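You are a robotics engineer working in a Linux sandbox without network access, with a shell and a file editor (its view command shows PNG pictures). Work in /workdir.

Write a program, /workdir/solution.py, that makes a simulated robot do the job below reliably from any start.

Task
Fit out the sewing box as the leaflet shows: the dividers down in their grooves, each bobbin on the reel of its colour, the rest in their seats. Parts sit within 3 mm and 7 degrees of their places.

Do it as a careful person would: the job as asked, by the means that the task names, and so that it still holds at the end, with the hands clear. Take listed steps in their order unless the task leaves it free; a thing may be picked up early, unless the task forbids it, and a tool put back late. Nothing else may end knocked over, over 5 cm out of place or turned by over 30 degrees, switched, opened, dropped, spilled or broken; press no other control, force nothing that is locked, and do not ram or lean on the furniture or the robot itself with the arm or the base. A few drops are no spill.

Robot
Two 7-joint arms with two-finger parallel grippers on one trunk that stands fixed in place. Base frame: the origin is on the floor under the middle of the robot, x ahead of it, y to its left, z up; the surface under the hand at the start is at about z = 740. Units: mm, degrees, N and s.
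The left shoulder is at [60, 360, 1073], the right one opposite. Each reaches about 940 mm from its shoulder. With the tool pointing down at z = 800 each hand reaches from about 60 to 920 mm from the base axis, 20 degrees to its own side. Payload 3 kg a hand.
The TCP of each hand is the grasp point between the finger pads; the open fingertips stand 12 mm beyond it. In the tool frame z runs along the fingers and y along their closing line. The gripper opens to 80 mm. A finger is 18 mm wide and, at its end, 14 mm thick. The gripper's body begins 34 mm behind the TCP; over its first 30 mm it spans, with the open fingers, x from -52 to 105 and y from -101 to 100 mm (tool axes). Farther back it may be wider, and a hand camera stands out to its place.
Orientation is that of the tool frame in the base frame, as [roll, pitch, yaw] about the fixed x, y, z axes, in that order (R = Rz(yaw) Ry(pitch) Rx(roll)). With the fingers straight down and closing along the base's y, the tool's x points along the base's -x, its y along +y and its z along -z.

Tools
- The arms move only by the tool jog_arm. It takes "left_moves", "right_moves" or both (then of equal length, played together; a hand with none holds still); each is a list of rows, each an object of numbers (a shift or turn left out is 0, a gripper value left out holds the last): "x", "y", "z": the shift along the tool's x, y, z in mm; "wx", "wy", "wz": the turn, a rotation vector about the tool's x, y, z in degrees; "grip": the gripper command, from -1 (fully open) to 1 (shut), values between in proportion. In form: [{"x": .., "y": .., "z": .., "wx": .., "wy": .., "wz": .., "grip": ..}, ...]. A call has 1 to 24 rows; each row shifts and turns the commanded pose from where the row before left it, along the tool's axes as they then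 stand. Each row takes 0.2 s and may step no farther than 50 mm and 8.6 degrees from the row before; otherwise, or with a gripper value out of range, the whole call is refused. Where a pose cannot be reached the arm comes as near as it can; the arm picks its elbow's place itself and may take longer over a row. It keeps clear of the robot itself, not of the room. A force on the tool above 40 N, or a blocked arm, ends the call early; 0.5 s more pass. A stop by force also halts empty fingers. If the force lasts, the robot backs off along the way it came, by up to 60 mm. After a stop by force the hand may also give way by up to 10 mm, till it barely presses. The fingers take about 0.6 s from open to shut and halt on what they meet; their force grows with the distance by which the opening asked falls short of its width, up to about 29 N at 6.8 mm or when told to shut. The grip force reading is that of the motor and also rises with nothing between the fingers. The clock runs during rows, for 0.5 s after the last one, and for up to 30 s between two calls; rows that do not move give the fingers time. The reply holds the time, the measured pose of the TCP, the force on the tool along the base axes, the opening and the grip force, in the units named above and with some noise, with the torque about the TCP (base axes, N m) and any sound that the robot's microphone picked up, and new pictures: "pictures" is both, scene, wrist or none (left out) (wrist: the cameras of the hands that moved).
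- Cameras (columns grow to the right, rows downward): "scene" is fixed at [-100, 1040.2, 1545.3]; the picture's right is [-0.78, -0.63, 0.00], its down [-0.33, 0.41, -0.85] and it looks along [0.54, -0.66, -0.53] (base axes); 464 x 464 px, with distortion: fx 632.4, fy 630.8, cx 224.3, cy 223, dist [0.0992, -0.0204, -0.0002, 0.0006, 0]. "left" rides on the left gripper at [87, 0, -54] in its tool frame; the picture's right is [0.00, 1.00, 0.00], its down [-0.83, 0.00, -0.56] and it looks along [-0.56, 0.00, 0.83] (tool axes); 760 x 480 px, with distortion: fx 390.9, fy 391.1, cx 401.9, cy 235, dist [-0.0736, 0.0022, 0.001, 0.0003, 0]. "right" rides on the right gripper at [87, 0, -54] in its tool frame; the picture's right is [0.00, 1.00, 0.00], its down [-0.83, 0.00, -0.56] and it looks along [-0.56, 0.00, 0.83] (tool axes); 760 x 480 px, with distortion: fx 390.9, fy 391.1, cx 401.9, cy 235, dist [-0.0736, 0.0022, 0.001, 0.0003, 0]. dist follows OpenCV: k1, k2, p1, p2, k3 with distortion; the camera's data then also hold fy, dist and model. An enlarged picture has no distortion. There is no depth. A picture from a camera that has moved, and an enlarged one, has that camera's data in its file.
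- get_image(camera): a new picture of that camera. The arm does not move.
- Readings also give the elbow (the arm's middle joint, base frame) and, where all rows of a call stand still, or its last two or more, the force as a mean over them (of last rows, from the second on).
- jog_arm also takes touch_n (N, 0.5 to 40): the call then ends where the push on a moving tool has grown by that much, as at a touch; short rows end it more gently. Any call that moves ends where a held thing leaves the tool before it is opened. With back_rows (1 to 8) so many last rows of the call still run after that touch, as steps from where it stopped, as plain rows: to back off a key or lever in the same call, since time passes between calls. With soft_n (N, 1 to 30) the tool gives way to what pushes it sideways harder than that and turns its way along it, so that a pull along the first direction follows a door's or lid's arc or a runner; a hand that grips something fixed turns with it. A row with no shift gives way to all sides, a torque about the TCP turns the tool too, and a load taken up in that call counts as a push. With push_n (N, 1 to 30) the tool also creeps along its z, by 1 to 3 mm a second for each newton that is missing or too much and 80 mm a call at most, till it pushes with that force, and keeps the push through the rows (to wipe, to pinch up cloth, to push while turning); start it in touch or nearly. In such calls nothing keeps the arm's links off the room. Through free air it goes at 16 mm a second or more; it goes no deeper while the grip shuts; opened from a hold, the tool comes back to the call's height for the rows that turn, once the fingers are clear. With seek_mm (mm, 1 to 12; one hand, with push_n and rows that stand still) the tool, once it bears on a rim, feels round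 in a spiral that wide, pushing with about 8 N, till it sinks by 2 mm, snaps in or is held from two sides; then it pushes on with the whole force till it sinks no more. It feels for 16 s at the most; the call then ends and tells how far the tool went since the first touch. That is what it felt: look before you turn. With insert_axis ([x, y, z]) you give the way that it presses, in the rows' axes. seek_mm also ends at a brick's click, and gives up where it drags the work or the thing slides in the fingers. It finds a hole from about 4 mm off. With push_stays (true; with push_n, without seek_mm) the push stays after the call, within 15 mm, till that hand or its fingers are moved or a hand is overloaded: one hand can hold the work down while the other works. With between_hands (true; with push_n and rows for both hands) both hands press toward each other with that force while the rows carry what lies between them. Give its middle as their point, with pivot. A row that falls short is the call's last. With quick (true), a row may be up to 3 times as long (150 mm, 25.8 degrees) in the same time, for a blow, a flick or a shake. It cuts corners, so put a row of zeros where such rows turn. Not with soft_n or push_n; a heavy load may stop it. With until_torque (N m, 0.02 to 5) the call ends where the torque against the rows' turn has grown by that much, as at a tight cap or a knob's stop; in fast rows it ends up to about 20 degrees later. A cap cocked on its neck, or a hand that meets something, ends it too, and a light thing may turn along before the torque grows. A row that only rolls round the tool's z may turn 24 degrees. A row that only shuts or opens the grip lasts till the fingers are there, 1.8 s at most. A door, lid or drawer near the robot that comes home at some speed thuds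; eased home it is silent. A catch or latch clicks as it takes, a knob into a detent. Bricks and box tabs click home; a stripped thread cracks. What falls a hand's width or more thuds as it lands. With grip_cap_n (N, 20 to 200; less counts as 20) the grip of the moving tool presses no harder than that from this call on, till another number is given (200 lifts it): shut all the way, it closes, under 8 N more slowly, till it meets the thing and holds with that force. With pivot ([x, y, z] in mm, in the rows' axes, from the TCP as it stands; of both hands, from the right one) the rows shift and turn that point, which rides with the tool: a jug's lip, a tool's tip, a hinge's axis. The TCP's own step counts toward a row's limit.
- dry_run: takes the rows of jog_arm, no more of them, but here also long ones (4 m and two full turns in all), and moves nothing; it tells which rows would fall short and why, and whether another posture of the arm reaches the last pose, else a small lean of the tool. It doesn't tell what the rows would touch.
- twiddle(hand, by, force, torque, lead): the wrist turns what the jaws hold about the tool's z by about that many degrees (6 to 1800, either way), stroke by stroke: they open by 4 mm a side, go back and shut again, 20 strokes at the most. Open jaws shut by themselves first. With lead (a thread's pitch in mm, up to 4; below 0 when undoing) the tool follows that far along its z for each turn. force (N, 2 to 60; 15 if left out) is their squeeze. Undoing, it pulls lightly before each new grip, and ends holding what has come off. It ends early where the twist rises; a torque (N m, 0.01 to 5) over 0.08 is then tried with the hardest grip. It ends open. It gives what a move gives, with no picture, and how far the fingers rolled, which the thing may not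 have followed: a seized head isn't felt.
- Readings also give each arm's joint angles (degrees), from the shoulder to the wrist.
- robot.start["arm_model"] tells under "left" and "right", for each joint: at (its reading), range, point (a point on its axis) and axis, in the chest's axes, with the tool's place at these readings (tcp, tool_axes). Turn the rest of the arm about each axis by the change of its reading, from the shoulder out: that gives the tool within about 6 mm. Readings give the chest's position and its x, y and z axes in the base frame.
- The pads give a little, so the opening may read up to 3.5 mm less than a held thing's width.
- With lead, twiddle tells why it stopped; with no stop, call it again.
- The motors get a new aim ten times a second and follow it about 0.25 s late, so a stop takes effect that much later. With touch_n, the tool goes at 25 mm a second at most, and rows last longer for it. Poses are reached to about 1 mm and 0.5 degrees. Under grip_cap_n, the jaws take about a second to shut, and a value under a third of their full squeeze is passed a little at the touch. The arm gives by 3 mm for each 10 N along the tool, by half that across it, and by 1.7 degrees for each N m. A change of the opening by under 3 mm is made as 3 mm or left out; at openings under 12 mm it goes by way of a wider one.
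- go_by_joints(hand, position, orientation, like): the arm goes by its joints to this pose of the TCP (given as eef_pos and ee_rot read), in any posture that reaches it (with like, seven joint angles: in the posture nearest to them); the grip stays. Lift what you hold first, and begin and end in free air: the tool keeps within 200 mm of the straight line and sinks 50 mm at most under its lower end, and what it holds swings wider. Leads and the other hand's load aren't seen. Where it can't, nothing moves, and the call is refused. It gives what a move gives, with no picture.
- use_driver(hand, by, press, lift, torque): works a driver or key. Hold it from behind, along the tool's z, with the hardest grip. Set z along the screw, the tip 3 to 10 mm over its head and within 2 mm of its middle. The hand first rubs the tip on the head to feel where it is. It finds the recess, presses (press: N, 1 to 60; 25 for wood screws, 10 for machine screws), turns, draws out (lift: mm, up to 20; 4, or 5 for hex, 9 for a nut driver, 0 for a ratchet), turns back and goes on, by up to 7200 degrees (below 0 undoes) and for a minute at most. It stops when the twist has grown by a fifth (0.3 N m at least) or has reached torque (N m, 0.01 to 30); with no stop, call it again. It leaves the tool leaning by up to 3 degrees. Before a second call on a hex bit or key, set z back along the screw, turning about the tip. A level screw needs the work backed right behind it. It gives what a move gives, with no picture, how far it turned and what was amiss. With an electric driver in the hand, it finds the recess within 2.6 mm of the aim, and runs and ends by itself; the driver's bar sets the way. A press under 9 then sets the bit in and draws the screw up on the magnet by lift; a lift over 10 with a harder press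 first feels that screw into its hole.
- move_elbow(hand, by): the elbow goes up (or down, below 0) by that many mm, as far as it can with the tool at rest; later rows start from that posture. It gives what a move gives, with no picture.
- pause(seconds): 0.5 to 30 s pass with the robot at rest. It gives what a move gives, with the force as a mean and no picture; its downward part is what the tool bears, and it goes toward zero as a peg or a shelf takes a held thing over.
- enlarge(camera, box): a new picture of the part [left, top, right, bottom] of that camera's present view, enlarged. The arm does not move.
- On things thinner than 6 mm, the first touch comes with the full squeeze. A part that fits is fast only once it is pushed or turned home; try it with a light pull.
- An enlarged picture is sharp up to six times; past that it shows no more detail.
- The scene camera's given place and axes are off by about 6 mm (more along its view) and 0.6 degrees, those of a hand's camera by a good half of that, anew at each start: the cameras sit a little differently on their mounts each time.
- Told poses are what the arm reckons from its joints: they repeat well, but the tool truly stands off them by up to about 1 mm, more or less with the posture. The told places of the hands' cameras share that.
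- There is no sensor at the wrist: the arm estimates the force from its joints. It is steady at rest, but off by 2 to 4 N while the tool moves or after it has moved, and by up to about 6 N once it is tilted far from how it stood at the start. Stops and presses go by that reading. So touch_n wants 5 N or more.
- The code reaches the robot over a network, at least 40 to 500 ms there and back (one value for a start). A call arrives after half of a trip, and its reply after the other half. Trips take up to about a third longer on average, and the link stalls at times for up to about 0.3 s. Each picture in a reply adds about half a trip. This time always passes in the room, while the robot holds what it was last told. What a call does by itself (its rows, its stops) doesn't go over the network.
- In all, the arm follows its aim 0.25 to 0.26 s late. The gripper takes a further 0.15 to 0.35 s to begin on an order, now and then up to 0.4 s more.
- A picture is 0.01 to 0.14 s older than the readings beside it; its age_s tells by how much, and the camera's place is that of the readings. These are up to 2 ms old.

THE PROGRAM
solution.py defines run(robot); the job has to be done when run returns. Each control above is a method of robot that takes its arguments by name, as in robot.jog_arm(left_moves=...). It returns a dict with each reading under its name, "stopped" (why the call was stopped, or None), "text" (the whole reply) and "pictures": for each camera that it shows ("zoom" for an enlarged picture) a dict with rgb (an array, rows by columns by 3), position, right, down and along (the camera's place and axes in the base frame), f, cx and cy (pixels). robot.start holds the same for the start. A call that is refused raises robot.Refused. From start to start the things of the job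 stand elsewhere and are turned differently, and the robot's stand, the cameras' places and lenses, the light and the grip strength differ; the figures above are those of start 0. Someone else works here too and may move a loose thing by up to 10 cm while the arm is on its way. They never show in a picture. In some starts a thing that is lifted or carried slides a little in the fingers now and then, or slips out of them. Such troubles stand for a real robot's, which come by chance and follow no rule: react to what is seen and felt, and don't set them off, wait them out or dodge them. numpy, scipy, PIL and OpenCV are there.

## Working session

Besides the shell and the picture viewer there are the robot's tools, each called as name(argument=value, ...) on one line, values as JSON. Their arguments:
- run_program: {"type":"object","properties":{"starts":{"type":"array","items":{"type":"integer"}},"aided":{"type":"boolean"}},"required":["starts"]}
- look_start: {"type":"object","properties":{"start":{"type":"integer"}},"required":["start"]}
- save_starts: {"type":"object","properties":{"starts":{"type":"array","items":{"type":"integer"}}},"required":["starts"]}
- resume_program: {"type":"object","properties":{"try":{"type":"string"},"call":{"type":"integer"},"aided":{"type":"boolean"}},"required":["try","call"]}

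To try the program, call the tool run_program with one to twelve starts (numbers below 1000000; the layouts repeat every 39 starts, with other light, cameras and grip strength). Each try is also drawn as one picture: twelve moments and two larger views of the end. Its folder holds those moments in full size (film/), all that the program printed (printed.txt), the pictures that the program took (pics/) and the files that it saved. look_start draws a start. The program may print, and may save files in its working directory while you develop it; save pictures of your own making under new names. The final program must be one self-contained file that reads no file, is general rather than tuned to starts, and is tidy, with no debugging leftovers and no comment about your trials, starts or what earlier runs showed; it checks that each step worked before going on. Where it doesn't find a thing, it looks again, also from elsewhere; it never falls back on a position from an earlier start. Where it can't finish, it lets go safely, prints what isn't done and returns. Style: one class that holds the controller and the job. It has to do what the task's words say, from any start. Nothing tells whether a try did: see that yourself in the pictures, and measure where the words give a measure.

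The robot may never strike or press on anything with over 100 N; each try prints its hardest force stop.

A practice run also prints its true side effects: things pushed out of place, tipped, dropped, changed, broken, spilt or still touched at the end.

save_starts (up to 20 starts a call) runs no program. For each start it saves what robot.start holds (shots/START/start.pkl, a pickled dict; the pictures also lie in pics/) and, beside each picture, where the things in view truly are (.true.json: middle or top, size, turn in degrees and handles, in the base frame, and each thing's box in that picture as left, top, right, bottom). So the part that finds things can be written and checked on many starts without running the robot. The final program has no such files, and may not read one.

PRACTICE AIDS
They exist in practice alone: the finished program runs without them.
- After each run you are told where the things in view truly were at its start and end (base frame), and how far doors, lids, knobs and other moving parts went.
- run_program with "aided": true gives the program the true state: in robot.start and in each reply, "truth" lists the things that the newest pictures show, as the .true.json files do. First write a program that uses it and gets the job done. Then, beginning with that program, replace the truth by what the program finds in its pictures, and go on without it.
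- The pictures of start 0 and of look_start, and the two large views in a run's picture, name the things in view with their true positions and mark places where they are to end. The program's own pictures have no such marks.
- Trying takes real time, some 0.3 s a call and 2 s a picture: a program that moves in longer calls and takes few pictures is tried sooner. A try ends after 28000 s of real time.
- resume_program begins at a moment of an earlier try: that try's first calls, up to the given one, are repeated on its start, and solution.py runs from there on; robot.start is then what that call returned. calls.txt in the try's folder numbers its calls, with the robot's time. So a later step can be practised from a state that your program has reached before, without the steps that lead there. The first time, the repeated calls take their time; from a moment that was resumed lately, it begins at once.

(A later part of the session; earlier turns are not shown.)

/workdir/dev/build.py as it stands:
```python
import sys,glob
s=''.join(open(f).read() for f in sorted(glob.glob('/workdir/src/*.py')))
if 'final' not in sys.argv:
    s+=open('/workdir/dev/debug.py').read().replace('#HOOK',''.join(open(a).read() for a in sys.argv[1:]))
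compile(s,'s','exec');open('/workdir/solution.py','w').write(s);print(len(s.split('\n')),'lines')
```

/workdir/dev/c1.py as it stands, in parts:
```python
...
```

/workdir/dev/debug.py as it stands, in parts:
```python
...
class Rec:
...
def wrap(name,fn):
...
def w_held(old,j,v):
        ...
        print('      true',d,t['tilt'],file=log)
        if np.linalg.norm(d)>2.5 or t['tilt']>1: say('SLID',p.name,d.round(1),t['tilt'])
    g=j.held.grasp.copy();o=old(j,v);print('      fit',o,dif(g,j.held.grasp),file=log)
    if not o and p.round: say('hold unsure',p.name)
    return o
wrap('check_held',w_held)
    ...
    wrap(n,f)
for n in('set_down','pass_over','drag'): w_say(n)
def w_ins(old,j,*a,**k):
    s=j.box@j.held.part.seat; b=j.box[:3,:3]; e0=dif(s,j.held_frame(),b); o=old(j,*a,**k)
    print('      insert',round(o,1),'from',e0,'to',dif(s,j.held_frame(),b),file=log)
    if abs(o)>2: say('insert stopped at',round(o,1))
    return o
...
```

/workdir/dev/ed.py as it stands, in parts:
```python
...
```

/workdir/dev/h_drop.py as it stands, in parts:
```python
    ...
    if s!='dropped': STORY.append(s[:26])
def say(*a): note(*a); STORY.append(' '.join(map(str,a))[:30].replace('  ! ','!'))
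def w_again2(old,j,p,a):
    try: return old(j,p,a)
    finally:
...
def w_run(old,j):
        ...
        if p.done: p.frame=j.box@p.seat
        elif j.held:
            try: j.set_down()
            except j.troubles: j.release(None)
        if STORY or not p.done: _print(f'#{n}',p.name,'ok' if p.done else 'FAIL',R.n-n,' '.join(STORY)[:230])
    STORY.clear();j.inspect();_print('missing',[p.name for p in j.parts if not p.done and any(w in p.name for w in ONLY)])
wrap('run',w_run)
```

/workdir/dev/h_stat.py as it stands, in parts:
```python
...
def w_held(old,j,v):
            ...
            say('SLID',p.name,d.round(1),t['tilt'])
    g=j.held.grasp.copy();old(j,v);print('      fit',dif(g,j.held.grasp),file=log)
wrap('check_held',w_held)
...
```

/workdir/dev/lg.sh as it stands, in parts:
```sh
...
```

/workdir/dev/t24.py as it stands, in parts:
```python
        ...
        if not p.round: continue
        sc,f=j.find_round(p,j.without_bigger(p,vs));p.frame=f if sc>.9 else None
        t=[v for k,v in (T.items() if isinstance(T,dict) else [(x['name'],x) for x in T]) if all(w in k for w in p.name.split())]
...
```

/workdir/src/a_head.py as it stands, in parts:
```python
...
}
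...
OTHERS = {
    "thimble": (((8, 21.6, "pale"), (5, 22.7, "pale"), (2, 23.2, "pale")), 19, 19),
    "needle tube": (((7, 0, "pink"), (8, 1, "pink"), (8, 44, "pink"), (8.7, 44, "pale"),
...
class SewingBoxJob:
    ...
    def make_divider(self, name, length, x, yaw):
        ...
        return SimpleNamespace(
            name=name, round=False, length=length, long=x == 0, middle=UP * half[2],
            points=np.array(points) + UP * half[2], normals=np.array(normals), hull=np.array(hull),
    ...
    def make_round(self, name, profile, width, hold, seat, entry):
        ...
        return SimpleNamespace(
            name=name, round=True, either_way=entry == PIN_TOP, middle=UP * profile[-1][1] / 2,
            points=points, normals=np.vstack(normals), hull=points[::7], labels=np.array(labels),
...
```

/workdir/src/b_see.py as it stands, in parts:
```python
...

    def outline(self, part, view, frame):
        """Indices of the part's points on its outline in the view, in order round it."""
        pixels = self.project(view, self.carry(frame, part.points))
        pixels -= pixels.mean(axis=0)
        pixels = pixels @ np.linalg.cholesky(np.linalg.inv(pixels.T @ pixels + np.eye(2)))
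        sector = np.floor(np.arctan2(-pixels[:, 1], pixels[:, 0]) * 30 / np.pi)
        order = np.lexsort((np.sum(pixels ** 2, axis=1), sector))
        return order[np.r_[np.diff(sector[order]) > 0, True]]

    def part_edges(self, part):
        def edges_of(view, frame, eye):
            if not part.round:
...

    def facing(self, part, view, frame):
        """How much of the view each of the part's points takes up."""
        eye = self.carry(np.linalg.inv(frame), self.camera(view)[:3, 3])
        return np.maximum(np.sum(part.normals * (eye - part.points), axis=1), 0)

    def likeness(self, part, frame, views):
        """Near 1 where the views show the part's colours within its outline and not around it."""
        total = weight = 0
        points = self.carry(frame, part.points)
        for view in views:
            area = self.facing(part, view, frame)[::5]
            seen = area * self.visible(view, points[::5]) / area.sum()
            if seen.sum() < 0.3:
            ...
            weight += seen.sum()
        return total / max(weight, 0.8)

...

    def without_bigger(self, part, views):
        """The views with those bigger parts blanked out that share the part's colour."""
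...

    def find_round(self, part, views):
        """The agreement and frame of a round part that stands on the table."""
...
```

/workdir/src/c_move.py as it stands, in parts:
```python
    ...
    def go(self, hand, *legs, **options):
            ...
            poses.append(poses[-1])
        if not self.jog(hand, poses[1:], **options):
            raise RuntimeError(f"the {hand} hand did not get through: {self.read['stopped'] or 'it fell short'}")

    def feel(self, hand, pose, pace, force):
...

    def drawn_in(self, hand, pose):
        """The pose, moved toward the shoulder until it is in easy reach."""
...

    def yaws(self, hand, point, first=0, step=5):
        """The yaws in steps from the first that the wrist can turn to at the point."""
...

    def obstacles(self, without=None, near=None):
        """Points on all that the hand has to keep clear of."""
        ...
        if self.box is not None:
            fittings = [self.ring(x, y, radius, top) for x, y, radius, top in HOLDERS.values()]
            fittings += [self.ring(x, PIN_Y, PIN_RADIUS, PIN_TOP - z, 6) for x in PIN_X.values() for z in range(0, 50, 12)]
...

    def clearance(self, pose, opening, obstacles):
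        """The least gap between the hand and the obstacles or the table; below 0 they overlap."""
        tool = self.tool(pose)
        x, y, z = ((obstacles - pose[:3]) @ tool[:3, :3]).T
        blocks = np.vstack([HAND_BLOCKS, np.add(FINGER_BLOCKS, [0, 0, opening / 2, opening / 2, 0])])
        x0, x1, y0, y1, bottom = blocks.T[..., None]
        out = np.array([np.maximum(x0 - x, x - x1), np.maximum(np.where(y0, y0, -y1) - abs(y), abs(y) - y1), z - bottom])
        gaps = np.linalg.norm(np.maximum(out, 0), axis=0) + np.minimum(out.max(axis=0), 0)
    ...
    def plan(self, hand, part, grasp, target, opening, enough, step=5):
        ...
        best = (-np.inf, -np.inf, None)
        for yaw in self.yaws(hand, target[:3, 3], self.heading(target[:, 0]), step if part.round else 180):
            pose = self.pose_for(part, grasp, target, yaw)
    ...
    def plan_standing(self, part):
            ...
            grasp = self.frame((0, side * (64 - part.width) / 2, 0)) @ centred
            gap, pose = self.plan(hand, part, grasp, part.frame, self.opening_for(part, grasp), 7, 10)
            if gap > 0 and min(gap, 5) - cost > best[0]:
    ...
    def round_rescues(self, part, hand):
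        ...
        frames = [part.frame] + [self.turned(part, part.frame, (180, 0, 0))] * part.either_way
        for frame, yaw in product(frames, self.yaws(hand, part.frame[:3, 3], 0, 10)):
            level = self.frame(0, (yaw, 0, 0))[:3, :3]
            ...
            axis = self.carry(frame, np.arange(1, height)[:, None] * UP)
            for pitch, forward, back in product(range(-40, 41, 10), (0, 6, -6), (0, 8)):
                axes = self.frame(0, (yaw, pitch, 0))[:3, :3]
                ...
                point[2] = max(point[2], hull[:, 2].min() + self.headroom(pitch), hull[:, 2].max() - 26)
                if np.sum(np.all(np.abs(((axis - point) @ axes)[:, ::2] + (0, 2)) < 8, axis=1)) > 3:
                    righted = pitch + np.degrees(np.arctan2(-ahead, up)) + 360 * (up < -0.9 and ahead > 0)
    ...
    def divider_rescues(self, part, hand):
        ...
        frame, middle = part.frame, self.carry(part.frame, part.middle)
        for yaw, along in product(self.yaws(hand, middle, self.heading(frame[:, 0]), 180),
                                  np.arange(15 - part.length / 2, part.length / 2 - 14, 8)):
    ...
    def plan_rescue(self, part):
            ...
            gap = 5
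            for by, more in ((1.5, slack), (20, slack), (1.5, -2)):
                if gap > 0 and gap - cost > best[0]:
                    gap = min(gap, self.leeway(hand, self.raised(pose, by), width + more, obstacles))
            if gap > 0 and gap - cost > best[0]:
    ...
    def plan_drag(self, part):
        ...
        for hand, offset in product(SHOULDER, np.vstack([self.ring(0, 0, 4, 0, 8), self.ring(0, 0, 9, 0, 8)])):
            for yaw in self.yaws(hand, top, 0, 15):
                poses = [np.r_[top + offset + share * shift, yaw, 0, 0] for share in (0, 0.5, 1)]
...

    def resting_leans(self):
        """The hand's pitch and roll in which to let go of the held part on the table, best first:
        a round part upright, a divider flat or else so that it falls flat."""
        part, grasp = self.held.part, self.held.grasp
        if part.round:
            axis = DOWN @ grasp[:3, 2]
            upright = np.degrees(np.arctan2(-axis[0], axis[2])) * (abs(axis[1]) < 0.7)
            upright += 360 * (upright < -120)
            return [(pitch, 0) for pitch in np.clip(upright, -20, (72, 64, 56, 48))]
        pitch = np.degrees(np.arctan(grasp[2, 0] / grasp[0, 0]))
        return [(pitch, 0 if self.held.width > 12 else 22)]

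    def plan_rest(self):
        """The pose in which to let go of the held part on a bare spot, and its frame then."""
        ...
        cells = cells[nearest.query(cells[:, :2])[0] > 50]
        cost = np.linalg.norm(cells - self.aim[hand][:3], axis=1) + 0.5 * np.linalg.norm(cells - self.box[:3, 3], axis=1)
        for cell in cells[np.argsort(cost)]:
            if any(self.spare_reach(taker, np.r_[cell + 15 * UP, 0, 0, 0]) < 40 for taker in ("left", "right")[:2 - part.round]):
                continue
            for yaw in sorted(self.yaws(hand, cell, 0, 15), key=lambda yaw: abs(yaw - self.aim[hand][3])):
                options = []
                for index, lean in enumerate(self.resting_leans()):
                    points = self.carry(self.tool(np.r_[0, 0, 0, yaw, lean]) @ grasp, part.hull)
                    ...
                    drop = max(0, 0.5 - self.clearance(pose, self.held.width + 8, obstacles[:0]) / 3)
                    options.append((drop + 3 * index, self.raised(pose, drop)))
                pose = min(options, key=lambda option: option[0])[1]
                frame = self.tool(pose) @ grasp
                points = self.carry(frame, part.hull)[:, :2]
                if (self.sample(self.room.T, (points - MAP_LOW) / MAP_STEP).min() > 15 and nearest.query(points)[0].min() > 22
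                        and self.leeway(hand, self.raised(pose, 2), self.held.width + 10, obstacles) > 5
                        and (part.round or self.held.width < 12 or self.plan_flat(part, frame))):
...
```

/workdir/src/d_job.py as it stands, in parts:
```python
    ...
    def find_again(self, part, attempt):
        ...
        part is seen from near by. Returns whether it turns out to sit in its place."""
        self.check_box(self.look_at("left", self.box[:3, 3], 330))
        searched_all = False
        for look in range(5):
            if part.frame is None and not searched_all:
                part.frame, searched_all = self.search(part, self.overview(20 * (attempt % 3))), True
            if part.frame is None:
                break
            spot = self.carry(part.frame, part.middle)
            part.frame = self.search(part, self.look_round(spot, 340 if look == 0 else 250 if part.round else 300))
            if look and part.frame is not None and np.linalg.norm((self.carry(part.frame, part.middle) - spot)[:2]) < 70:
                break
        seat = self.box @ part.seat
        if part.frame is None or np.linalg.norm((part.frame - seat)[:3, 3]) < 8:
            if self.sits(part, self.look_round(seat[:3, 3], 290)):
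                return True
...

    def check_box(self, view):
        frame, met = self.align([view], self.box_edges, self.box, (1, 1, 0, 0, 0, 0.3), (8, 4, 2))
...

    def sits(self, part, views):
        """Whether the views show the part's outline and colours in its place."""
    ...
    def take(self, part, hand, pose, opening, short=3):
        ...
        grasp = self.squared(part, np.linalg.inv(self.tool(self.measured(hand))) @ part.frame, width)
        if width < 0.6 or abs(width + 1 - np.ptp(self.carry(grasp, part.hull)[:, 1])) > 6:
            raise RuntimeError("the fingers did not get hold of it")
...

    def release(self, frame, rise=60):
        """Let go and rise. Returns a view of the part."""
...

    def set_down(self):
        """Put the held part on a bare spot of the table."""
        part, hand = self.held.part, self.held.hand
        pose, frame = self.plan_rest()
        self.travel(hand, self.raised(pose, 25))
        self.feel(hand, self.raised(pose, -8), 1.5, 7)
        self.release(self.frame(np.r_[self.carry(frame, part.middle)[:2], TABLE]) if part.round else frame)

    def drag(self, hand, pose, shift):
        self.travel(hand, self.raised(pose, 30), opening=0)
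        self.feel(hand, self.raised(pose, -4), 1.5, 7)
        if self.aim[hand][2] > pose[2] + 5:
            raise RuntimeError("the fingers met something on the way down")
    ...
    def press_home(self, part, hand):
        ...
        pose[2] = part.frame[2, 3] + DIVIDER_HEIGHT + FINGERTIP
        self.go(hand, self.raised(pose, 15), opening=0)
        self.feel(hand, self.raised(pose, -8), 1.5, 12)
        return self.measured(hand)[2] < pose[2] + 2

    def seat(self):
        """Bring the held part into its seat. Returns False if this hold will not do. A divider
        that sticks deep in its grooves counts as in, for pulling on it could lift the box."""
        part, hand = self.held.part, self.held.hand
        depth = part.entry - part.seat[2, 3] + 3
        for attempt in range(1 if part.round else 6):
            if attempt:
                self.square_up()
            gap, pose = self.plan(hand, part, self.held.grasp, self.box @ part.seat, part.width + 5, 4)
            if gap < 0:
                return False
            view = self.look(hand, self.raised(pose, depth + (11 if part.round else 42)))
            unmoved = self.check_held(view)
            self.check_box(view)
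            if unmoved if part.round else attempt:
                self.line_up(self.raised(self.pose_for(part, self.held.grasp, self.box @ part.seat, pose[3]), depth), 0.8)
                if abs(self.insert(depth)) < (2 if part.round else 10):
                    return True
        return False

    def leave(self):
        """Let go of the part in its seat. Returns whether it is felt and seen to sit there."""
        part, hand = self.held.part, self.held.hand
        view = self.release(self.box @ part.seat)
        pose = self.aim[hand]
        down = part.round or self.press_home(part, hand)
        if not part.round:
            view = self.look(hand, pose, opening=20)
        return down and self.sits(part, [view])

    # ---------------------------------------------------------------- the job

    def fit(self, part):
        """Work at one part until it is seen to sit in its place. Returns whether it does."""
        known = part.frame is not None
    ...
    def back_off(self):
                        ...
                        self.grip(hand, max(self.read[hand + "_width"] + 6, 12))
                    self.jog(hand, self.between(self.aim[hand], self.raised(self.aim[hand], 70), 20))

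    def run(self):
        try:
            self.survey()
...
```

```bash
cd /workdir && cat runs/028*/log.txt | grep "align check_box" | awk '{print $NF}' | sort -n | awk '{a[NR]=$1} END{print a[1],a[int(NR*.05)],a[int(NR*.25)],a[int(NR*.5)],a[NR],NR}'; grep "align check_box\|=====" runs/031_start21/log.txt | awk '/=====/{printf "\n%s %s: ",$2,$3;next}{printf "%s ",$NF}' | cut -c1-150; cd dev; cat > t32.py <<'E'
from t29 import *
ims=[]
for k in (1367,1381,1354):
  for d in (0,1,-1,2):
    try: j,v=loadv('031_start21',k+d);break
    except Exception: pass
  e=j.carry(j.box,j.box_edges(v,j.box,j.carry(np.linalg.inv(j.box),j.camera(v)[:3,3]))[:,:3]);print(k+d,j.box[:3,3],j.heading(j.box[:,0]))
  ims.append(over(j,v,e,500,extra=[(j.carry(j.box,j.ring(21,40,11.5,28)),(255,0,0))]))
sheet(ims,3)
E
python3 t32.py
```

```text
0.11 0.47 0.6 0.71 0.99 128

long divider: 0.99 0.98 0.99 
first short: 0.84 0.85 0.85 
second short: 0.75 0.77 
red reel: 0.9 0.82 
yellow reel: 0.9 0.88 0.9 0.9 
green reel: 0.89 0.9 0.54 
blue reel: 0.9 0.72 0.86 0.67 
purple reel: 0.87 0.86 0.88 0.87 0.79 
red bobbin: 0.84 0.64 
green bobbin: 0.85 0.84 0.85 0.86 0.84 0.85 0.85 0.85 0.83 0.83 0.84 0.85 0.86 0.83 0.84 
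blue bobbin: 0.83 0.83 0.83 0.84 0.84 0.82 0.83 0.83 0.84 0.85 0.83 0.85 0.84 0.84 0.83 
purple bobbin: 0.83 0.83 0.59 
thimble 919: 0.83 0.83 0.84 0.82 0.83 0.83 0.83 0.56 0.59 0.57 0.58 0.58 0.59 0.59 
needle tube: 0.6 0.57 0.59 0.52 0.65 0.65 0.65 0.59 0.65 0.64 0.61 0.61 0.65 0.66 0.64 0.66 
pincushion 1519: 0.57 0.38 0.34 0.28 0.47 0.29 0.35 0.44 0.46 0.47 0.02 0.51 0.82 0.34 0.51 0.4 
tape measure: 0.83 0.39 0.38 0.38 0.39 0.44 0.4 0.44 0.43 0.42 0.39 0.41 0.41 0.35 0.38 0.39 
1367 [604.06 159.73 739.9 ] 87.94621184954923
1381 [604.23 159.72 739.9 ] 88.13072554979261
1354 [604.35 159.01 739.9 ] 88.1932179660476
```

View /workdir/pics/a.png

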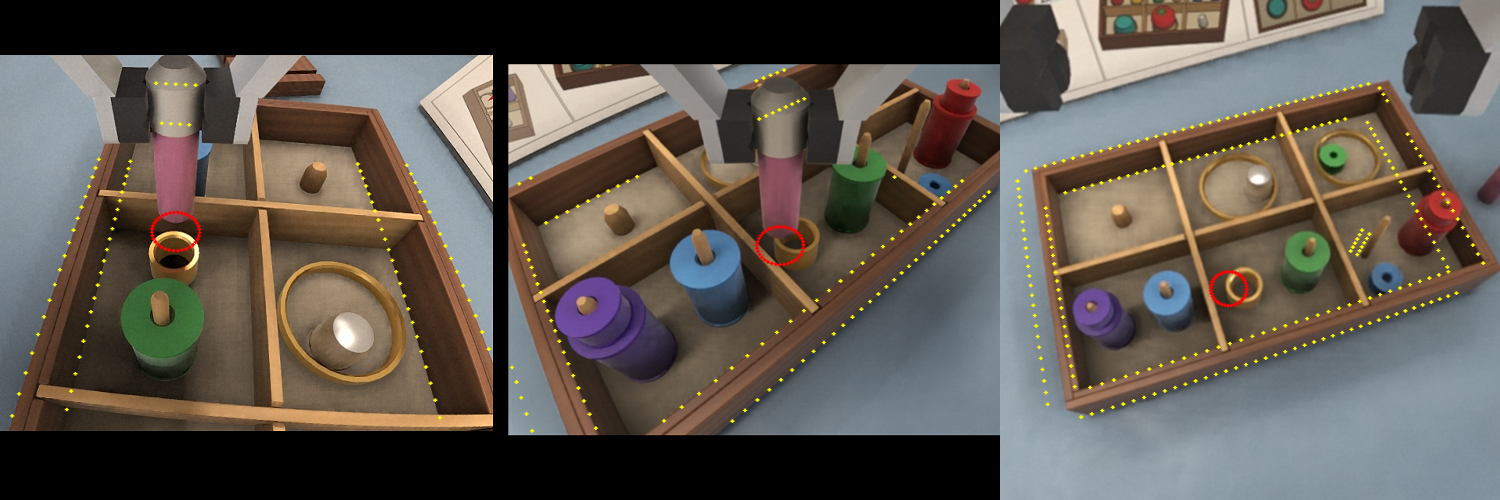

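```bash
cd /workdir/dev && cat > t35.py <<'E'
from off import *
for run in sys.argv[1:]:
    run=run.split('/')[-1];ks=sorted(int(f.split('/v')[-1][:-4]) for f in glob.glob(f'/workdir/runs/{run}/v*.pkl'))[-3:]
    cap=[];fl=[];rel=[]
    for k in ks:
        j,v=loadv(run,k);p=j.P['thimble']
        if not p.done: break
        logs=np.log(cv2.GaussianBlur(v.rgb.astype(np.float32),(0,0),1)+4);t=np.dstack([logs[...,::2]-logs[...,1:2]-j.table_colour[v.hand],logs[...,1]])
        P=j.carry(p.frame,np.vstack([j.ring(0,0,r,22.5,12) for r in(2,4,6)]));cap.append(j.sample(t,j.project(v,P)))
        F=j.carry(j.box,np.array(list(product(range(-120,121,4),range(-70,71,4),[12]))));u=j.project(v,F);s=j.sample(v.labels,u)==LABEL['pale'];fl.append(j.sample(t,u)[s])
    if cap:
        cap=np.vstack(cap);fl=np.vstack(fl);d=lambda a:(a[:,0]-a[:,1])/2
        print(run,'cap',np.percentile(d(cap),[10,50,90]),np.percentile(cap[:,2],[10,50,90]),'floor',np.percentile(d(fl),[5,25,50,90]),np.percentile(fl[:,2],[10,50,90]))
E
python3 t35.py ../runs/028* ../runs/027* ../runs/026* ../runs/030*
```

```text
028_start13 cap [0.13 0.15 0.17] [4.91 5.16 5.5 ] floor [0.18 0.25 0.26 0.27] [4.13 4.42 4.64]
028_start14 cap [0.06 0.1  0.14] [4.74 4.94 5.24] floor [0.14 0.16 0.17 0.26] [3.79 4.09 4.36]
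028_start3 cap [0.12 0.17 0.2 ] [4.78 5.06 5.49] floor [0.19 0.23 0.24 0.27] [4.03 4.37 4.71]
028_start34 cap [0.12 0.15 0.17] [5.   5.2  5.47] floor [0.19 0.25 0.26 0.28] [4.14 4.4  4.58]
028_start35 cap [0.1  0.13 0.16] [4.89 5.24 5.43] floor [0.16 0.24 0.25 0.27] [3.98 4.35 4.71]
028_start38 cap [0.14 0.15 0.16] [5.06 5.27 5.5 ] floor [0.19 0.25 0.25 0.27] [4.15 4.44 4.62]
028_start8 cap [0.15 0.17 0.24] [4.62 4.89 5.51] floor [0.2  0.23 0.24 0.26] [4.03 4.41 4.7 ]
027_start17 cap [0.14 0.15 0.17] [4.94 5.15 5.46] floor [0.19 0.25 0.25 0.27] [4.03 4.33 4.55]
026_start12 cap [0.14 0.15 0.17] [4.91 5.16 5.46] floor [0.18 0.25 0.25 0.26] [4.15 4.43 4.63]
030_start20 cap [0.1  0.12 0.15] [4.58 4.84 5.28] floor [0.17 0.19 0.2  0.24] [3.83 4.13 4.31]
```

```bash
cd /workdir && PYTHONPATH=dev python3 - <<'E'
from ed import *
# swept fingers
cut(C,'    def clearance(','        x0, x1, y0, y1, bottom','''    def clearance(self, pose, opening, obstacles):
        """The least gap between the hand and the obstacles or the table; below 0 they overlap.
        With two openings, all counts that the fingers sweep between them."""
        tool = self.tool(pose)
        x, y, z = ((obstacles - pose[:3]) @ tool[:3, :3]).T
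        blocks = np.vstack([HAND_BLOCKS, np.add(FINGER_BLOCKS, [0, 0, np.min(opening) / 2, np.max(opening) / 2, 0])])
''')
sub(C,'''            gap, pose = self.plan(hand, part, grasp, part.frame, self.opening_for(part, grasp), 7, 10)''',
'''            gap, pose = self.plan(hand, part, grasp, part.frame, (part.width, self.opening_for(part, grasp)), 7, 10)''')
sub(C,'''            for by, more in ((1.5, slack), (20, slack), (1.5, -2)):
                if gap > 0 and gap - cost > best[0]:
                    gap = min(gap, self.leeway(hand, self.raised(pose, by), width + more, obstacles))''',
'''            for by in (1, 20):
                if gap > 0 and gap - cost > best[0]:
                    gap = min(gap, self.leeway(hand, self.raised(pose, by), (width - 2, width + slack), obstacles))''')
sub(C,'''            fittings = [self.ring(x, y, radius, top) for x, y, radius, top in HOLDERS.values()]''',
'''            fittings = [self.ring(x, y, radius - less, top) for x, y, radius, top in HOLDERS.values() for less in (0, 3)]''')
# yaws square to the box
cut(C,'    def yaws(','    def obstacles(','''    def yaws(self, hand, point, step, along=None):
        """The yaws that the wrist can turn to at the point, in steps from the box's direction
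        or from another."""
        first = self.heading((self.box if along is None else along)[:, 0])
        low, high = self.heading(point - SHOULDER[hand]) + TWIST[hand]
        return first + step * np.arange(np.ceil((low - first) / step), (high - first) / step)

''')
sub(C,'''        for yaw in self.yaws(hand, target[:3, 3], self.heading(target[:, 0]), step if part.round else 180):''',
'''        for yaw in self.yaws(hand, target[:3, 3], *((step,) if part.round else (180, target))):''')
sub(C,'self.yaws(hand, part.frame[:3, 3], 0, 10)','self.yaws(hand, part.frame[:3, 3], 10)')
sub(C,'self.yaws(hand, middle, self.heading(frame[:, 0]), 180)','self.yaws(hand, middle, 180, frame)')
sub(C,'self.yaws(hand, top, 0, 15)','self.yaws(hand, top, 15)')
sub(C,'self.yaws(hand, cell, 0, 15)','self.yaws(hand, cell, 15)')
# higher grasps
sub(C,'(0, 6, -6), (0, 8)):','(0, 6, -6), (0, 8, 13)):')
sub(C,'+ (0, 2)) < 8, axis=1)) > 3:','+ (0, 2)) < 8, axis=1)) > 1:')
# resting
cut(C,'    def resting_leans(','    def plan_rest(','''    def resting_leans(self):
        """The hand's pitch and roll in which to let go of the held part on the table, each with
        its cost: a round part upright, a divider flat or else so that it falls flat."""
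        part, grasp = self.held.part, self.held.grasp
        if not part.round:
            return [(0, (np.degrees(np.arctan(grasp[2, 0] / grasp[0, 0])), 0 if self.held.width > 12 else 22))]
        axis = DOWN @ grasp[:3, 2]
        upright = np.degrees(np.arctan2(-axis[0], axis[2])) * (abs(axis[1]) < 0.7)
        return [(0.375 * abs(goal - pitch), (pitch, 0)) for goal in upright + np.arange(-360, 361, 180 * (2 - part.either_way))
                for pitch in np.clip(goal, -20, (72, 64, 56, 48)) if -120 <= goal <= 240]

''')
sub(C,'''                for index, lean in enumerate(self.resting_leans()):''','''                for cost, lean in self.resting_leans():''')
sub(C,'''options.append((drop + 3 * index, self.raised(pose, drop)))''','''options.append((cost + drop, self.raised(pose, drop)))''')
sub(C,'''        cost = np.linalg.norm(cells - self.aim[hand][:3], axis=1) + 0.5 * np.linalg.norm(cells - self.box[:3, 3], axis=1)
        for cell in cells[np.argsort(cost)]:''','''        detour = np.linalg.norm(cells - self.aim[hand][:3], axis=1) + 0.5 * np.linalg.norm(cells - self.box[:3, 3], axis=1)
        for cell in cells[np.argsort(detour)]:''')
sub(C,'''                frame = self.tool(pose) @ grasp
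                points = self.carry(frame, part.hull)[:, :2]
                if (self.sample(self.room.T, (points - MAP_LOW) / MAP_STEP).min() > 15 and nearest.query(points)[0].min() > 22
''','''                frame, outward = self.tool(pose) @ grasp, (cell - SHOULDER[hand])[:2]
                points = self.carry(frame, part.hull)[:, :2]
                if (self.tool(pose)[:2, 2] @ outward < 0.6 * np.linalg.norm(outward)
                        and self.sample(self.room.T, (points - MAP_LOW) / MAP_STEP).min() > 15 and nearest.query(points)[0].min() > 22
''')
sub(C,'''        if not self.jog(hand, poses[1:], **options):
''','''        if not self.jog(hand, poses[1:], **options):
            self.mishaps[hand].append(poses[-1])
''')
sub(C,'''    def drawn_in(''','''    def level_pose(self, hand, pose):
        """The nearest pose in easy reach that has the fingers straight down."""
        return self.drawn_in(hand, pose * (1, 1, 1, 1, 0, 0))

    def drawn_in(''')
cut(D,'    def set_down(','    def drag(','''    def set_down(self):
        """Put the held part on a bare spot of the table. The hand leans only above that spot."""
        part, hand = self.held.part, self.held.hand
        pose, frame = self.plan_rest()
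        above = self.raised(pose, 110)
        self.travel(hand, self.level_pose(hand, above))
        self.go(hand, above, self.raised(pose, 25))
        self.feel(hand, self.raised(pose, -8), 1.5, 7)
        self.release(self.frame(np.r_[self.carry(frame, part.middle)[:2], TABLE]) if part.round else frame)
        self.go(hand, above, self.level_pose(hand, above))

''')
sub(D,'''        if width < 0.6 or abs(''','''        if self.read["stopped"] or width < 0.6 or abs(''')
cut(D,'    def release(','    def set_down(','''    def release(self, frame):
        """Let go of the held part where the frame is."""
        held, self.held = self.held, None
        held.part.frame = frame
        self.grip(held.hand, max(held.width + 7, 12))

''')
cut(D,'    def leave(','    # ---------------------------------------------------------------- the job','''    def leave(self):
        """Let go of the part in its seat. Returns whether it is felt and seen to sit there."""
        part, hand = self.held.part, self.held.hand
        above = self.raised(self.aim[hand], 60)
        self.release(self.box @ part.seat)
        down = part.round or self.press_home(part, hand)
        view = self.look(hand, above, opening=None if part.round else 20)
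        return down and self.sits(part, [view])

''')
sub(D,'''        self.go(hand, self.raised(pose, 15), opening=0)
        self.feel(hand, self.raised(pose, -8), 1.5, 12)''','''        self.go(hand, self.raised(pose, 15))
        self.grip(hand, 0)
        self.feel(hand, self.raised(pose, -8), 1.5, 12)''')
# box
cut(D,'    def check_box(','    def sits(','''    def check_box(self, views, frame=None):
        """Measure the box's place anew, starting from the frame or from where it was."""
        spread = (1, 1, 0, 0, 0, 0.3) if frame is None else (3, 3, 0, 0, 0, 1)
        frame, met = self.align(views, self.box_edges, self.box if frame is None else frame, spread, (8, 4, 2))
        if met > 0.25:
            self.box = frame
            for part in self.parts:
                if part.done:
                    part.frame = self.box @ part.seat
        return met > 0.25

    def find_box_again(self, hand):
        """Look round the box and find it afresh, for it may have been pushed."""
        views = self.look_round(self.box[:3, 3], 360, hand)
        frame = self.find_box(views)
        if frame is not None and frame[:3, 0] @ self.box[:3, 0] < 0:
            frame = frame @ self.frame(0, (180, 0, 0))
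        if not self.check_box(views, frame):
            raise RuntimeError("the box is not where it was")

    def check_held(self, view):
        """Measure how the held part lies in the tool."""
        part, axes, edges = self.held.part, view.tool[:3, :3], self.part_edges(self.held.part)
        frame = view.tool @ self.held.grasp
        if part.round:
            frame, met = self.align([view], edges, frame, (1, 0.5, 0.5, 0.3, 0.5, 0), (6, 4, 2), axes)
        else:
            frame = self.align([view], edges, frame, (0, 1, 0, 0, 0, 0.5), (9, 6, 3), axes)[0]
            frame = self.slide_to_marks(part, view, frame)
            frame, met = self.align([view], edges, frame, (0.5, 0.5, 0, 0, 0, 0.3), (3, 2), axes)
        if met > 0.4 or not part.round:
            self.held.grasp = np.linalg.inv(view.tool) @ frame

''')
sub(D,'''        self.check_box(self.look_at("left", self.box[:3, 3], 330))
''','''        self.find_box_again("left")
''')
cut(D,'        searched_all = False','        seat = self.box @ part.seat\n        if part.frame is None or','''        searched_all = False
        for look in range(5):
            if part.frame is None and not searched_all:
                part.frame, searched_all = self.search(part, self.overview(20 * (attempt % 3))), True
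            if part.frame is None:
                break
            spot = self.carry(part.frame, part.middle)
            part.frame = self.search(part, self.look_round(spot, 340 if look == 0 else 250 if part.round else 300))
            if look and part.frame is not None and np.linalg.norm((self.carry(part.frame, part.middle) - spot)[:2]) < 70:
                break
        else:
            part.frame = None
''')
cut(D,'    def seat(self)','    def leave(','''    def seat(self):
        """Bring the held part into its seat. Returns False if this hold will not do. A divider
        that sticks deep in its grooves counts as in, for pulling on it could lift the box."""
        part, hand = self.held.part, self.held.hand
        depth = part.entry - part.seat[2, 3] + 3
        if not part.round:
            self.look_over_seat(depth + 42)
        for attempt in range(2 if part.round else 5):
            if attempt % 2:
                self.find_box_again(hand)
            if not part.round:
                self.square_up()
            yaw = self.look_over_seat(depth + (11 if part.round else 42))
            if yaw is None:
                return False
            self.line_up(self.raised(self.pose_for(part, self.held.grasp, self.box @ part.seat, yaw), depth), 0.8)
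            if abs(self.insert(depth)) < (2 if part.round else 10):
                return True
        return False

    def look_over_seat(self, height):
        """Hold the part so high over its seat, and measure it and the box from there. Returns
        the yaw in which it can go in, or None."""
        part, hand = self.held.part, self.held.hand
        gap, pose = self.plan(hand, part, self.held.grasp, self.box @ part.seat, (part.width, part.width + 5), 4)
        if gap < 0:
            return None
        view = self.look(hand, self.raised(pose, height))
        self.check_held(view)
        if not self.check_box([view]):
            self.find_box_again(hand)
        return pose[3]

''')
sub(D,'''                    self.jog(hand, self.between(self.aim[hand], self.raised(self.aim[hand], 70), 20))
''','''                    self.jog(hand, self.between(self.aim[hand], self.raised(self.aim[hand], 70), 20))
                if self.aim[hand][4] > 48:
                    self.jog(hand, self.between(self.aim[hand], self.level_pose(hand, self.aim[hand])))
''')
sub(D,'''self.search(part, self.overview''','''self.search(part, self.overview''')
# thimble against the floor
cut(B,'    def without_bigger(','    def find_round(','''    def cleared_for(self, part, views):
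        """The views with that blanked out which shares the part's colour: bigger parts, and the
        box's floor, which is much duller than steel."""
        views = [SimpleNamespace(**{**vars(view), "labels": view.labels.copy()}) for view in views]
        for view in views:
            for other in self.parts:
                if other.frame is not None and other.middle[2] > part.middle[2] and part.colour in other.labels:
                    view.labels[self.covered(view, self.carry(other.frame, other.hull))] = LABEL["table"]
            corners = self.carry(self.box, list(product((140, -140), (85, -85), (0, BOX_TOP))))
            floor = self.covered(view, corners) & (view.labels == LABEL["pale"])
            if part.colour == LABEL["pale"] and floor.any():
                view.labels[floor & (view.image[..., 1] < 1.2 * np.percentile(view.image[floor, 1], 80))] = LABEL["table"]
        return views

    def covered(self, view, points):
        """The pixels that the convex hull of the points covers, with a margin."""
        mask = np.zeros_like(view.labels)
        cv2.fillConvexPoly(mask, cv2.convexHull(np.rint(np.clip(self.project(view, points), -999, 1999)).astype(np.int32)), 1)
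        return cv2.dilate(mask, np.ones((5, 5))) > 0

''')
import re
for f in (B,D,'/workdir/dev/t24.py'):
    s=open(f).read().replace('without_bigger','cleared_for');open(f,'w').write(s)
sub(G,'''    g=j.held.grasp.copy();o=old(j,v);print('      fit',o,dif(g,j.held.grasp),file=log)
    if not o and p.round: say('hold unsure',p.name)
    return o''','''    g=j.held.grasp.copy();old(j,v);print('      fit',dif(g,j.held.grasp),file=log)''')
sub(G,"if np.linalg.norm(d)>2.5 or t['tilt']>1:","if np.linalg.norm(d)>2.5 or 1<t['tilt']<179:")
sub(G,"for n in('set_down','pass_over','drag'): w_say(n)","""for n in('set_down','pass_over','drag'): w_say(n)
def w_box(old,j,h):
    b=j.box.copy();old(j,h);d=dif(b,j.box)
    if np.linalg.norm(d)>2: say('box moved',d[[0,1,5]].round())
wrap('find_box_again',w_box)""")
E
grep -n "release(\|check_box(" src/*.py dev/h_drop.py; cd dev; cat > t36.py <<'E'
from off import *
for run,ks,name in(('031_start21',(943,944,945),'thimble'),('031_start21',(946,947,948),'thimble'),('030_start20',(785,786,787),'thimble'),('030_start20',(762,763,764),'thimble')):
    j,v=loadv(run,ks[0]);vs=[v]+[loadv(run,k,j)[1] for k in ks[1:]];p=j.P[name];t=time.time();f=j.search(p,vs)
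    cv=j.cleared_for(p,vs);print(ks,None if f is None else (j.carry(np.linalg.inv(j.box),j.carry(f,p.middle)).round(),round(j.tilt(f)),j.refine(p,f,cv,(1,1,0,0,0,0))[0]),round(time.time()-t,1))
for k in (1354,):
  ks=(1356,1357,1358);j,v=loadv('031_start21',ks[0]);vs=[v]+[loadv('031_start21',k,j)[1] for k in ks[1:]]
  f=j.find_box(vs);print(f[:3,3],j.heading(f[:,0]),j.check_box(vs,f),j.box[:3,3],j.heading(j.box[:,0]))
for run in ('028_start13','028_start14','028_start3','027_start17'):
  ks=sorted(int(f.split('/v')[-1][:-4]) for f in glob.glob(f'/workdir/runs/{run}/v*.pkl'))[-3:];j,v=loadv(run,ks[0]);vs=[v]+[loadv(run,k,j)[1] for k in ks[1:]]
  rim = j.top_view(vs, TABLE + BOX_TOP - 5, ["walnut"]);floor = j.top_view(vs, TABLE + BOX_FLOOR, ["pale"]);t=time.time()
  print(j.best_match([(rim, [(1, (142, 87), (129, 74))]), (floor, [(1, (120, 65), (0, 0))])], TABLE)[0],dif(j.box,j.find_box(vs)),time.time()-t)
E
python3 t36.py
```

```text
src/d_job.py:99:    def check_box(self, views, frame=None):
src/d_job.py:116:        if not self.check_box(views, frame):
src/d_job.py:194:    def release(self, frame):
src/d_job.py:208:        self.release(self.frame(np.r_[self.carry(frame, part.middle)[:2], TABLE]) if part.round else frame)
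src/d_job.py:349:        if not self.check_box([view]):
src/d_job.py:357:        self.release(self.box @ part.seat)
dev/h_drop.py:39:            except j.troubles: j.release(None)
(943, 944, 945) (array([-15., -35.,  23.]), 0, np.float64(1.8704574155815212)) 5.5
(946, 947, 948) (array([-18., -28.,  12.]), 0, np.float64(1.0837282265354782)) 2.6
(785, 786, 787) (array([-149.,  111.,   12.]), 0, np.float64(1.6221931633875832)) 0.2
(762, 763, 764) (array([175., 374.,   5.]), 75, np.float64(1.0132570486138772)) 4.2
[603.34 148.55 740.  ] 87.97334706696769 True [603.39 148.64 740.  ] 87.97217555161235
1.2164413 [-0.02 -0.41 -0.03  0.    0.    0.1 ] 3.2167155742645264
1.2455153 [-0.25 -0.29 -0.3   0.    0.    0.04] 3.1342101097106934
1.1861212 [-0.01  0.28  0.38  0.    0.    0.01] 3.142874002456665
1.2250702 [-0.42 -0.29  0.3   0.    0.    0.12] 3.1376636028289795
```

```bash
cd /workdir && python3 - <<'E'
s=open('dev/h_drop.py').read()
s=s.replace("""        elif j.held:
            try: j.set_down()
            except j.troubles: j.release(None)
        if STORY or not p.done: _print(f'#{n}',p.name,'ok' if p.done else 'FAIL',R.n-n,' '.join(STORY)[:230])
    STORY.clear();j.inspect();_print('missing',[p.name for p in j.parts if not p.done and any(w in p.name for w in ONLY)])
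""","""        if STORY or not p.done: _print(f'#{n}',p.name,'ok' if p.done else 'FAIL',R.n-n,' '.join(STORY)[:200])
        if not p.done: break
    STORY.clear()
""")
s=s.replace("def say(*a): note(*a); STORY.append(' '.join(map(str,a))[:30].replace('  ! ','!'))","def say(*a): note(*a); a[0]=='by joints' or STORY.append(' '.join(map(str,a)).replace('first ','').replace('second ','').replace(' divider','').replace('  ! ','!')[:28])")
s=s.replace("def w_again2(old,j,p,a):\n","class Enough(Exception): pass\ndef w_fit2(old,j,p):\n    try: return old(j,p)\n    except Enough: return False\nwrap('fit',w_fit2)\ndef w_again2(old,j,p,a):\n    if a>CAP: raise Enough\n")
open('dev/h_drop.py','w').write(s)
E
echo "SEED='c';CAP=7;LOW=0.1;WHICH=['long','red reel','thimble'];ONLY=WHICH" > dev/c1.py && python3 dev/build.py dev/h_drop.py dev/c1.py
```

```text
1674 lines
```

run_program(starts=[22], aided=true)

```text
start 22: the program ran to its end; ended at 1332 s after 327 calls; force stops 0; side effects: none; picture: runs/032_start22/film.png
truly, at the start (base frame, mm): sewing box middle [573.0, 141.0, 774.0], turned -90.0 degrees; long divider middle [583.0, 401.0, 759.0], turned 18.0 degrees; short divider middle [594.0, 367.0, 759.0], turned 18.0 degrees; short divider middle [605.0, 333.0, 759.0], turned 18.0 degrees; red cotton reel middle [517.0, -76.0, 760.0], turned 172.0 degrees; red bobbin middle [862.0, -250.0, 746.0], turned -137.0 degrees; yellow cotton reel middle [673.0, -181.0, 760.0], turned 15.0 degrees; yellow bobbin middle [754.0, -137.0, 746.0], turned -21.0 degrees; green cotton reel middle [763.0, 64.0, 760.0], turned -91.0 degrees; green bobbin middle [410.0, 185.0, 746.0], turned 116.0 degrees; blue cotton reel middle [756.0, 140.0, 760.0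], turned -120.0 degrees; blue bobbin middle [791.0, -190.0, 746.0], turned 14.0 degrees; purple cotton reel middle [613.0, -43.0, 760.0], turned -74.0 degrees; purple bobbin middle [641.0, -104.0, 746.0], turned 90.0 degrees; needle tube middle [612.0, -139.0, 772.0], turned 3.0 degrees; round tape measure middle [611.0, -234.0, 750.0], turned -157.0 degrees
truly, at the end (base frame, mm): sewing box middle [573.0, 141.0, 774.0], turned -90.0 degrees; long divider middle [573.0, 141.0, 765.0], turned 90.0 degrees; short divider middle [594.0, 367.0, 759.0], turned 18.0 degrees; short divider middle [604.0, 335.0, 759.0], turned 18.0 degrees; red cotton reel middle [613.0, 251.0, 772.0], turned 82.0 degrees; red bobbin middle [862.0, -250.0, 746.0], turned -137.0 degrees; yellow cotton reel middle [673.0, -181.0, 760.0], turned 15.0 degrees; yellow bobbin middle [754.0, -137.0, 746.0], turned -21.0 degrees; green cotton reel middle [763.0, 64.0, 760.0], turned -91.0 degrees; green bobbin middle [410.0, 185.0, 746.0], turned 116.0 degrees; blue cotton reel middle [756.0, 140.0, 760.0], turned -120.0 degrees; blue bobbin middle [791.0, -190.0, 746.0], turned 14.0 degrees; purple cotton reel middle [610.0, -44.0, 760.0], turned -76.0 degrees; purple bobbin middle [641.0, -104.0, 746.0], turned 90.0 degrees; needle tube middle [612.0, -139.0, 772.0], turned 3.0 degrees; round tape measure middle [611.0, -234.0, 750.0], turned -157.0 degrees
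#18 long divider ok 72 @-154,3,37/80 set_down @-140,-192,2/101 pass_over
#90 red reel ok 29 @79,-16,31/0
#119 thimble FAIL 208 it was not found it was not found it was not found it was not found @191,58,17/0 it is not where it was @27,234,36/114 the fingers did not get ho it was not found
```

```bash
cd /workdir && python3 dev/fv.py 032_start22 119 170 | cut -c1-200; dev/lg.sh 032_start22 124 130 | head -8; cd dev; cat > t32.py <<'E'
from off import *
run=sys.argv[1];ims=[]
for k in map(int,sys.argv[2:]):
    j,v=loadv(run,k);im=v.rgb[::-1,::-1].copy();cv2.putText(im,str(k),(5,25),0,.8,(255,255,0),2);ims.append(im)
sheet(ims,2)
E
ls ../runs/032_start22/v1[2-4]*.pkl | xargs -n1 basename | tr '\n' ' '
```

```text
121  take thimble right [741.15 -69.33 759. 20.46 -0. 0. ] 33.0
127  DROP thimble 0.66
#124 r n1 p[740.6, -68.9, 760.2] r[179.9, 0.0, -159.7] w18.9 
#125 r n2 p[740.7, -69.1, 805.3] r[179.9, 0.1, -159.7] w18.9 
#126 r n2 p[741.0, -69.0, 842.8] r[179.9, 0.1, -159.7] w18.9 
#127 r n2 p[686.4, -37.1, 842.6] r[-180.0, 0.0, -152.7] w18.9 
 DROP thimble 0.66
#128 r n3 p[604.8, 11.3, 842.1] r[-179.9, -0.2, -143.0] w30.8 
#129 r n1 p[605.0, 11.4, 842.1] r[-180.0, -0.3, -143.0] w36.8 
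#130 r n4 p[604.7, 11.5, 911.9] r[-180.0, -0.2, -143.0] w36.8 
v121.pkl v132.pkl v133.pkl v134.pkl v135.pkl v136.pkl v137.pkl v139.pkl v140.pkl v141.pkl v142.pkl v143.pkl v144.pkl v146.pkl v147.pkl v148.pkl v149.pkl 
```

```bash
cd /workdir/dev && python3 t32.py 032_start22 135 136 137 144
```

```text
(no output)
```

View /workdir/pics/a.png

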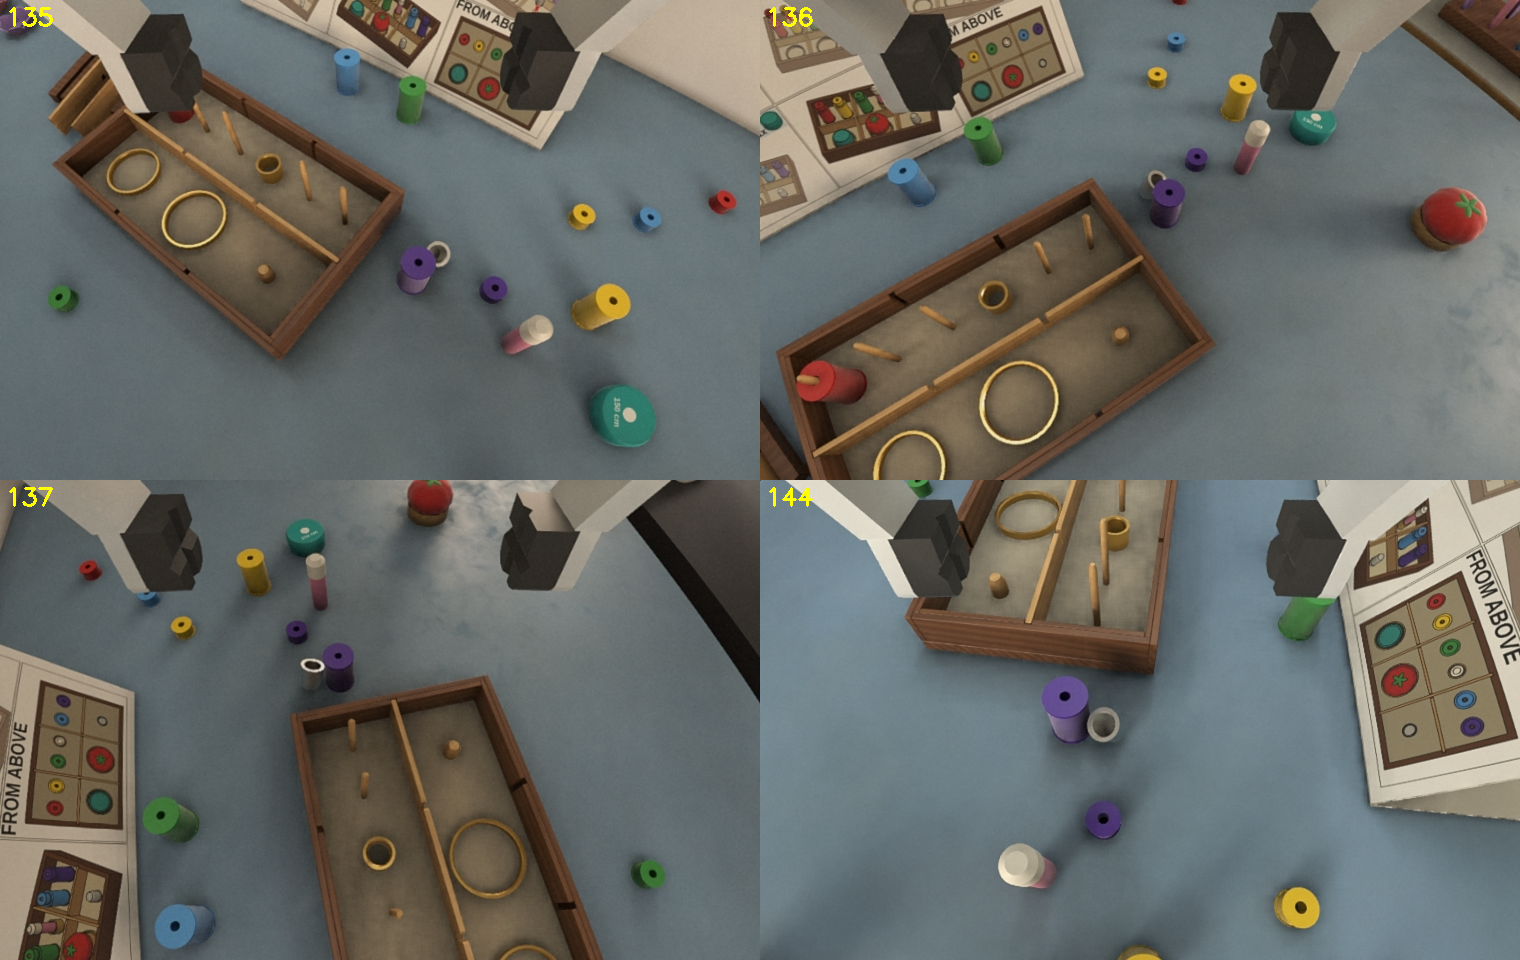

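```bash
cd /workdir && cp -r src src_v6 && PYTHONPATH=dev python3 - <<'E'
from ed import *
sub(A,'''    "thimble": (((8, 21.6, "pale"), (5, 22.7, "pale"), (2, 23.2, "pale")), 19, 19),''',
'''    "thimble": (((10, 0, "pale"), (8, 21.6, "pale"), (5, 22.7, "pale"), (2, 23.2, "pale")), 19, 19),''')
sub(A,'''            name=name, round=False, length=length,''','''            name=name, round=False, steel=False, length=length,''')
sub(A,'''            name=name, round=True, either_way=''','''            name=name, round=True, steel=name == "thimble", either_way=''')
cut(B,'    def outline(','    def part_edges(','''    def outline(self, part, view, frame):
        """Indices of the part's points on the outline of its colours in the view, in order round it."""
        shown = np.flatnonzero(self.facing(part, view, frame) > 0) if part.steel else np.arange(len(part.points))
        pixels = self.project(view, self.carry(frame, part.points[shown]))
        pixels -= pixels.mean(axis=0)
        pixels = pixels @ np.linalg.cholesky(np.linalg.inv(pixels.T @ pixels + np.eye(2)))
        sector = np.floor(np.arctan2(-pixels[:, 1], pixels[:, 0]) * 30 / np.pi)
        order = np.lexsort((np.sum(pixels ** 2, axis=1), sector))
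        return shown[order[np.r_[np.diff(sector[order]) > 0, True]]]

''')
cut(B,'    def facing(','    def likeness(','''    def facing(self, part, view, frame):
        """How much of the view each of the part's points takes up with its colour. Steel is
        pale only where it mirrors what lies above it."""
        rays = self.carry(np.linalg.inv(frame), self.camera(view)[:3, 3]) - part.points
        area = np.maximum(np.sum(part.normals * rays, axis=1), 0)
        if part.steel:
            mirrored = 2 * (area / (np.sum(part.normals ** 2, axis=1) + 1e-9))[:, None] * part.normals - rays
            area *= mirrored @ frame[2, :3] > 0
        return area

''')
sub(B,'''        return total / max(weight, 0.8)''','''        return total / max(weight, 0.8)''')
sub(B,'''            seen = area * self.visible(view, points[::5]) / area.sum()''','''            seen = area * self.visible(view, points[::5]) / (area.sum() + 1e-9)''')
sub(B,'''and part.colour in other.labels:''','''and part.colour in other.labels:''')
sub(B,'''            if part.colour == LABEL["pale"] and floor.any():''','''            if part.steel and floor.any():''')
E
cd dev; cat > t36.py <<'E'
from off import *
ims=[]
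for run,ks in(('031_start21',(943,944,945)),('030_start20',(785,786,787)),('030_start20',(762,763,764)),('032_start22',(135,136,137)),('032_start22',(143,144,146))):
    j,v=loadv(run,ks[0]);vs=[v]+[loadv(run,k,j)[1] for k in ks[1:]];p=j.P['thimble'];t=time.time();f=j.search(p,vs)
    cv=j.cleared_for(p,vs);print(ks,None if f is None else (j.carry(f,p.middle).round(),round(j.tilt(f)),j.refine(p,f,cv,(1,1,0,0,0,0))[0].round(2)),j.find_round(p,cv)[0],j.find_fallen_round(p,cv)[0],round(time.time()-t,1))
    if run[:3]=='032':
      for v in cv:
        c=np.array([[632,-48,752.]]);u=j.project(v,c)[0];P=c+300 if f is None else epts(j,p,v,f);ims.append(over(j,v,P,250,u,30));v.rgb=PAL[v.labels];ims.append(over(j,v,P,250,u,30))
sheet(ims,6)
E
python3 t36.py
```

```text
(943, 944, 945) (array([644., 145., 763.]), 0, np.float64(1.86)) 1.0326020014423851 1.8604317632636032 13.5
(785, 786, 787) (array([653.,  60., 752.]), 0, np.float64(1.62)) 1.6100904852109204 1.6478146440048187 5.5
(762, 763, 764) (array([ 623., -111.,  765.]), 15, np.float64(1.1)) 0.8121116932918252 0.9157344275728613 7.8
(135, 136, 137) (array([635., -49., 756.]), 0, np.float64(1.31)) 0.987328907818116 1.321081231458869 11.5
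(143, 144, 146) (array([632., -48., 755.]), 155, np.float64(1.79)) 0.876298335686168 1.6583045977011497 6.7
```

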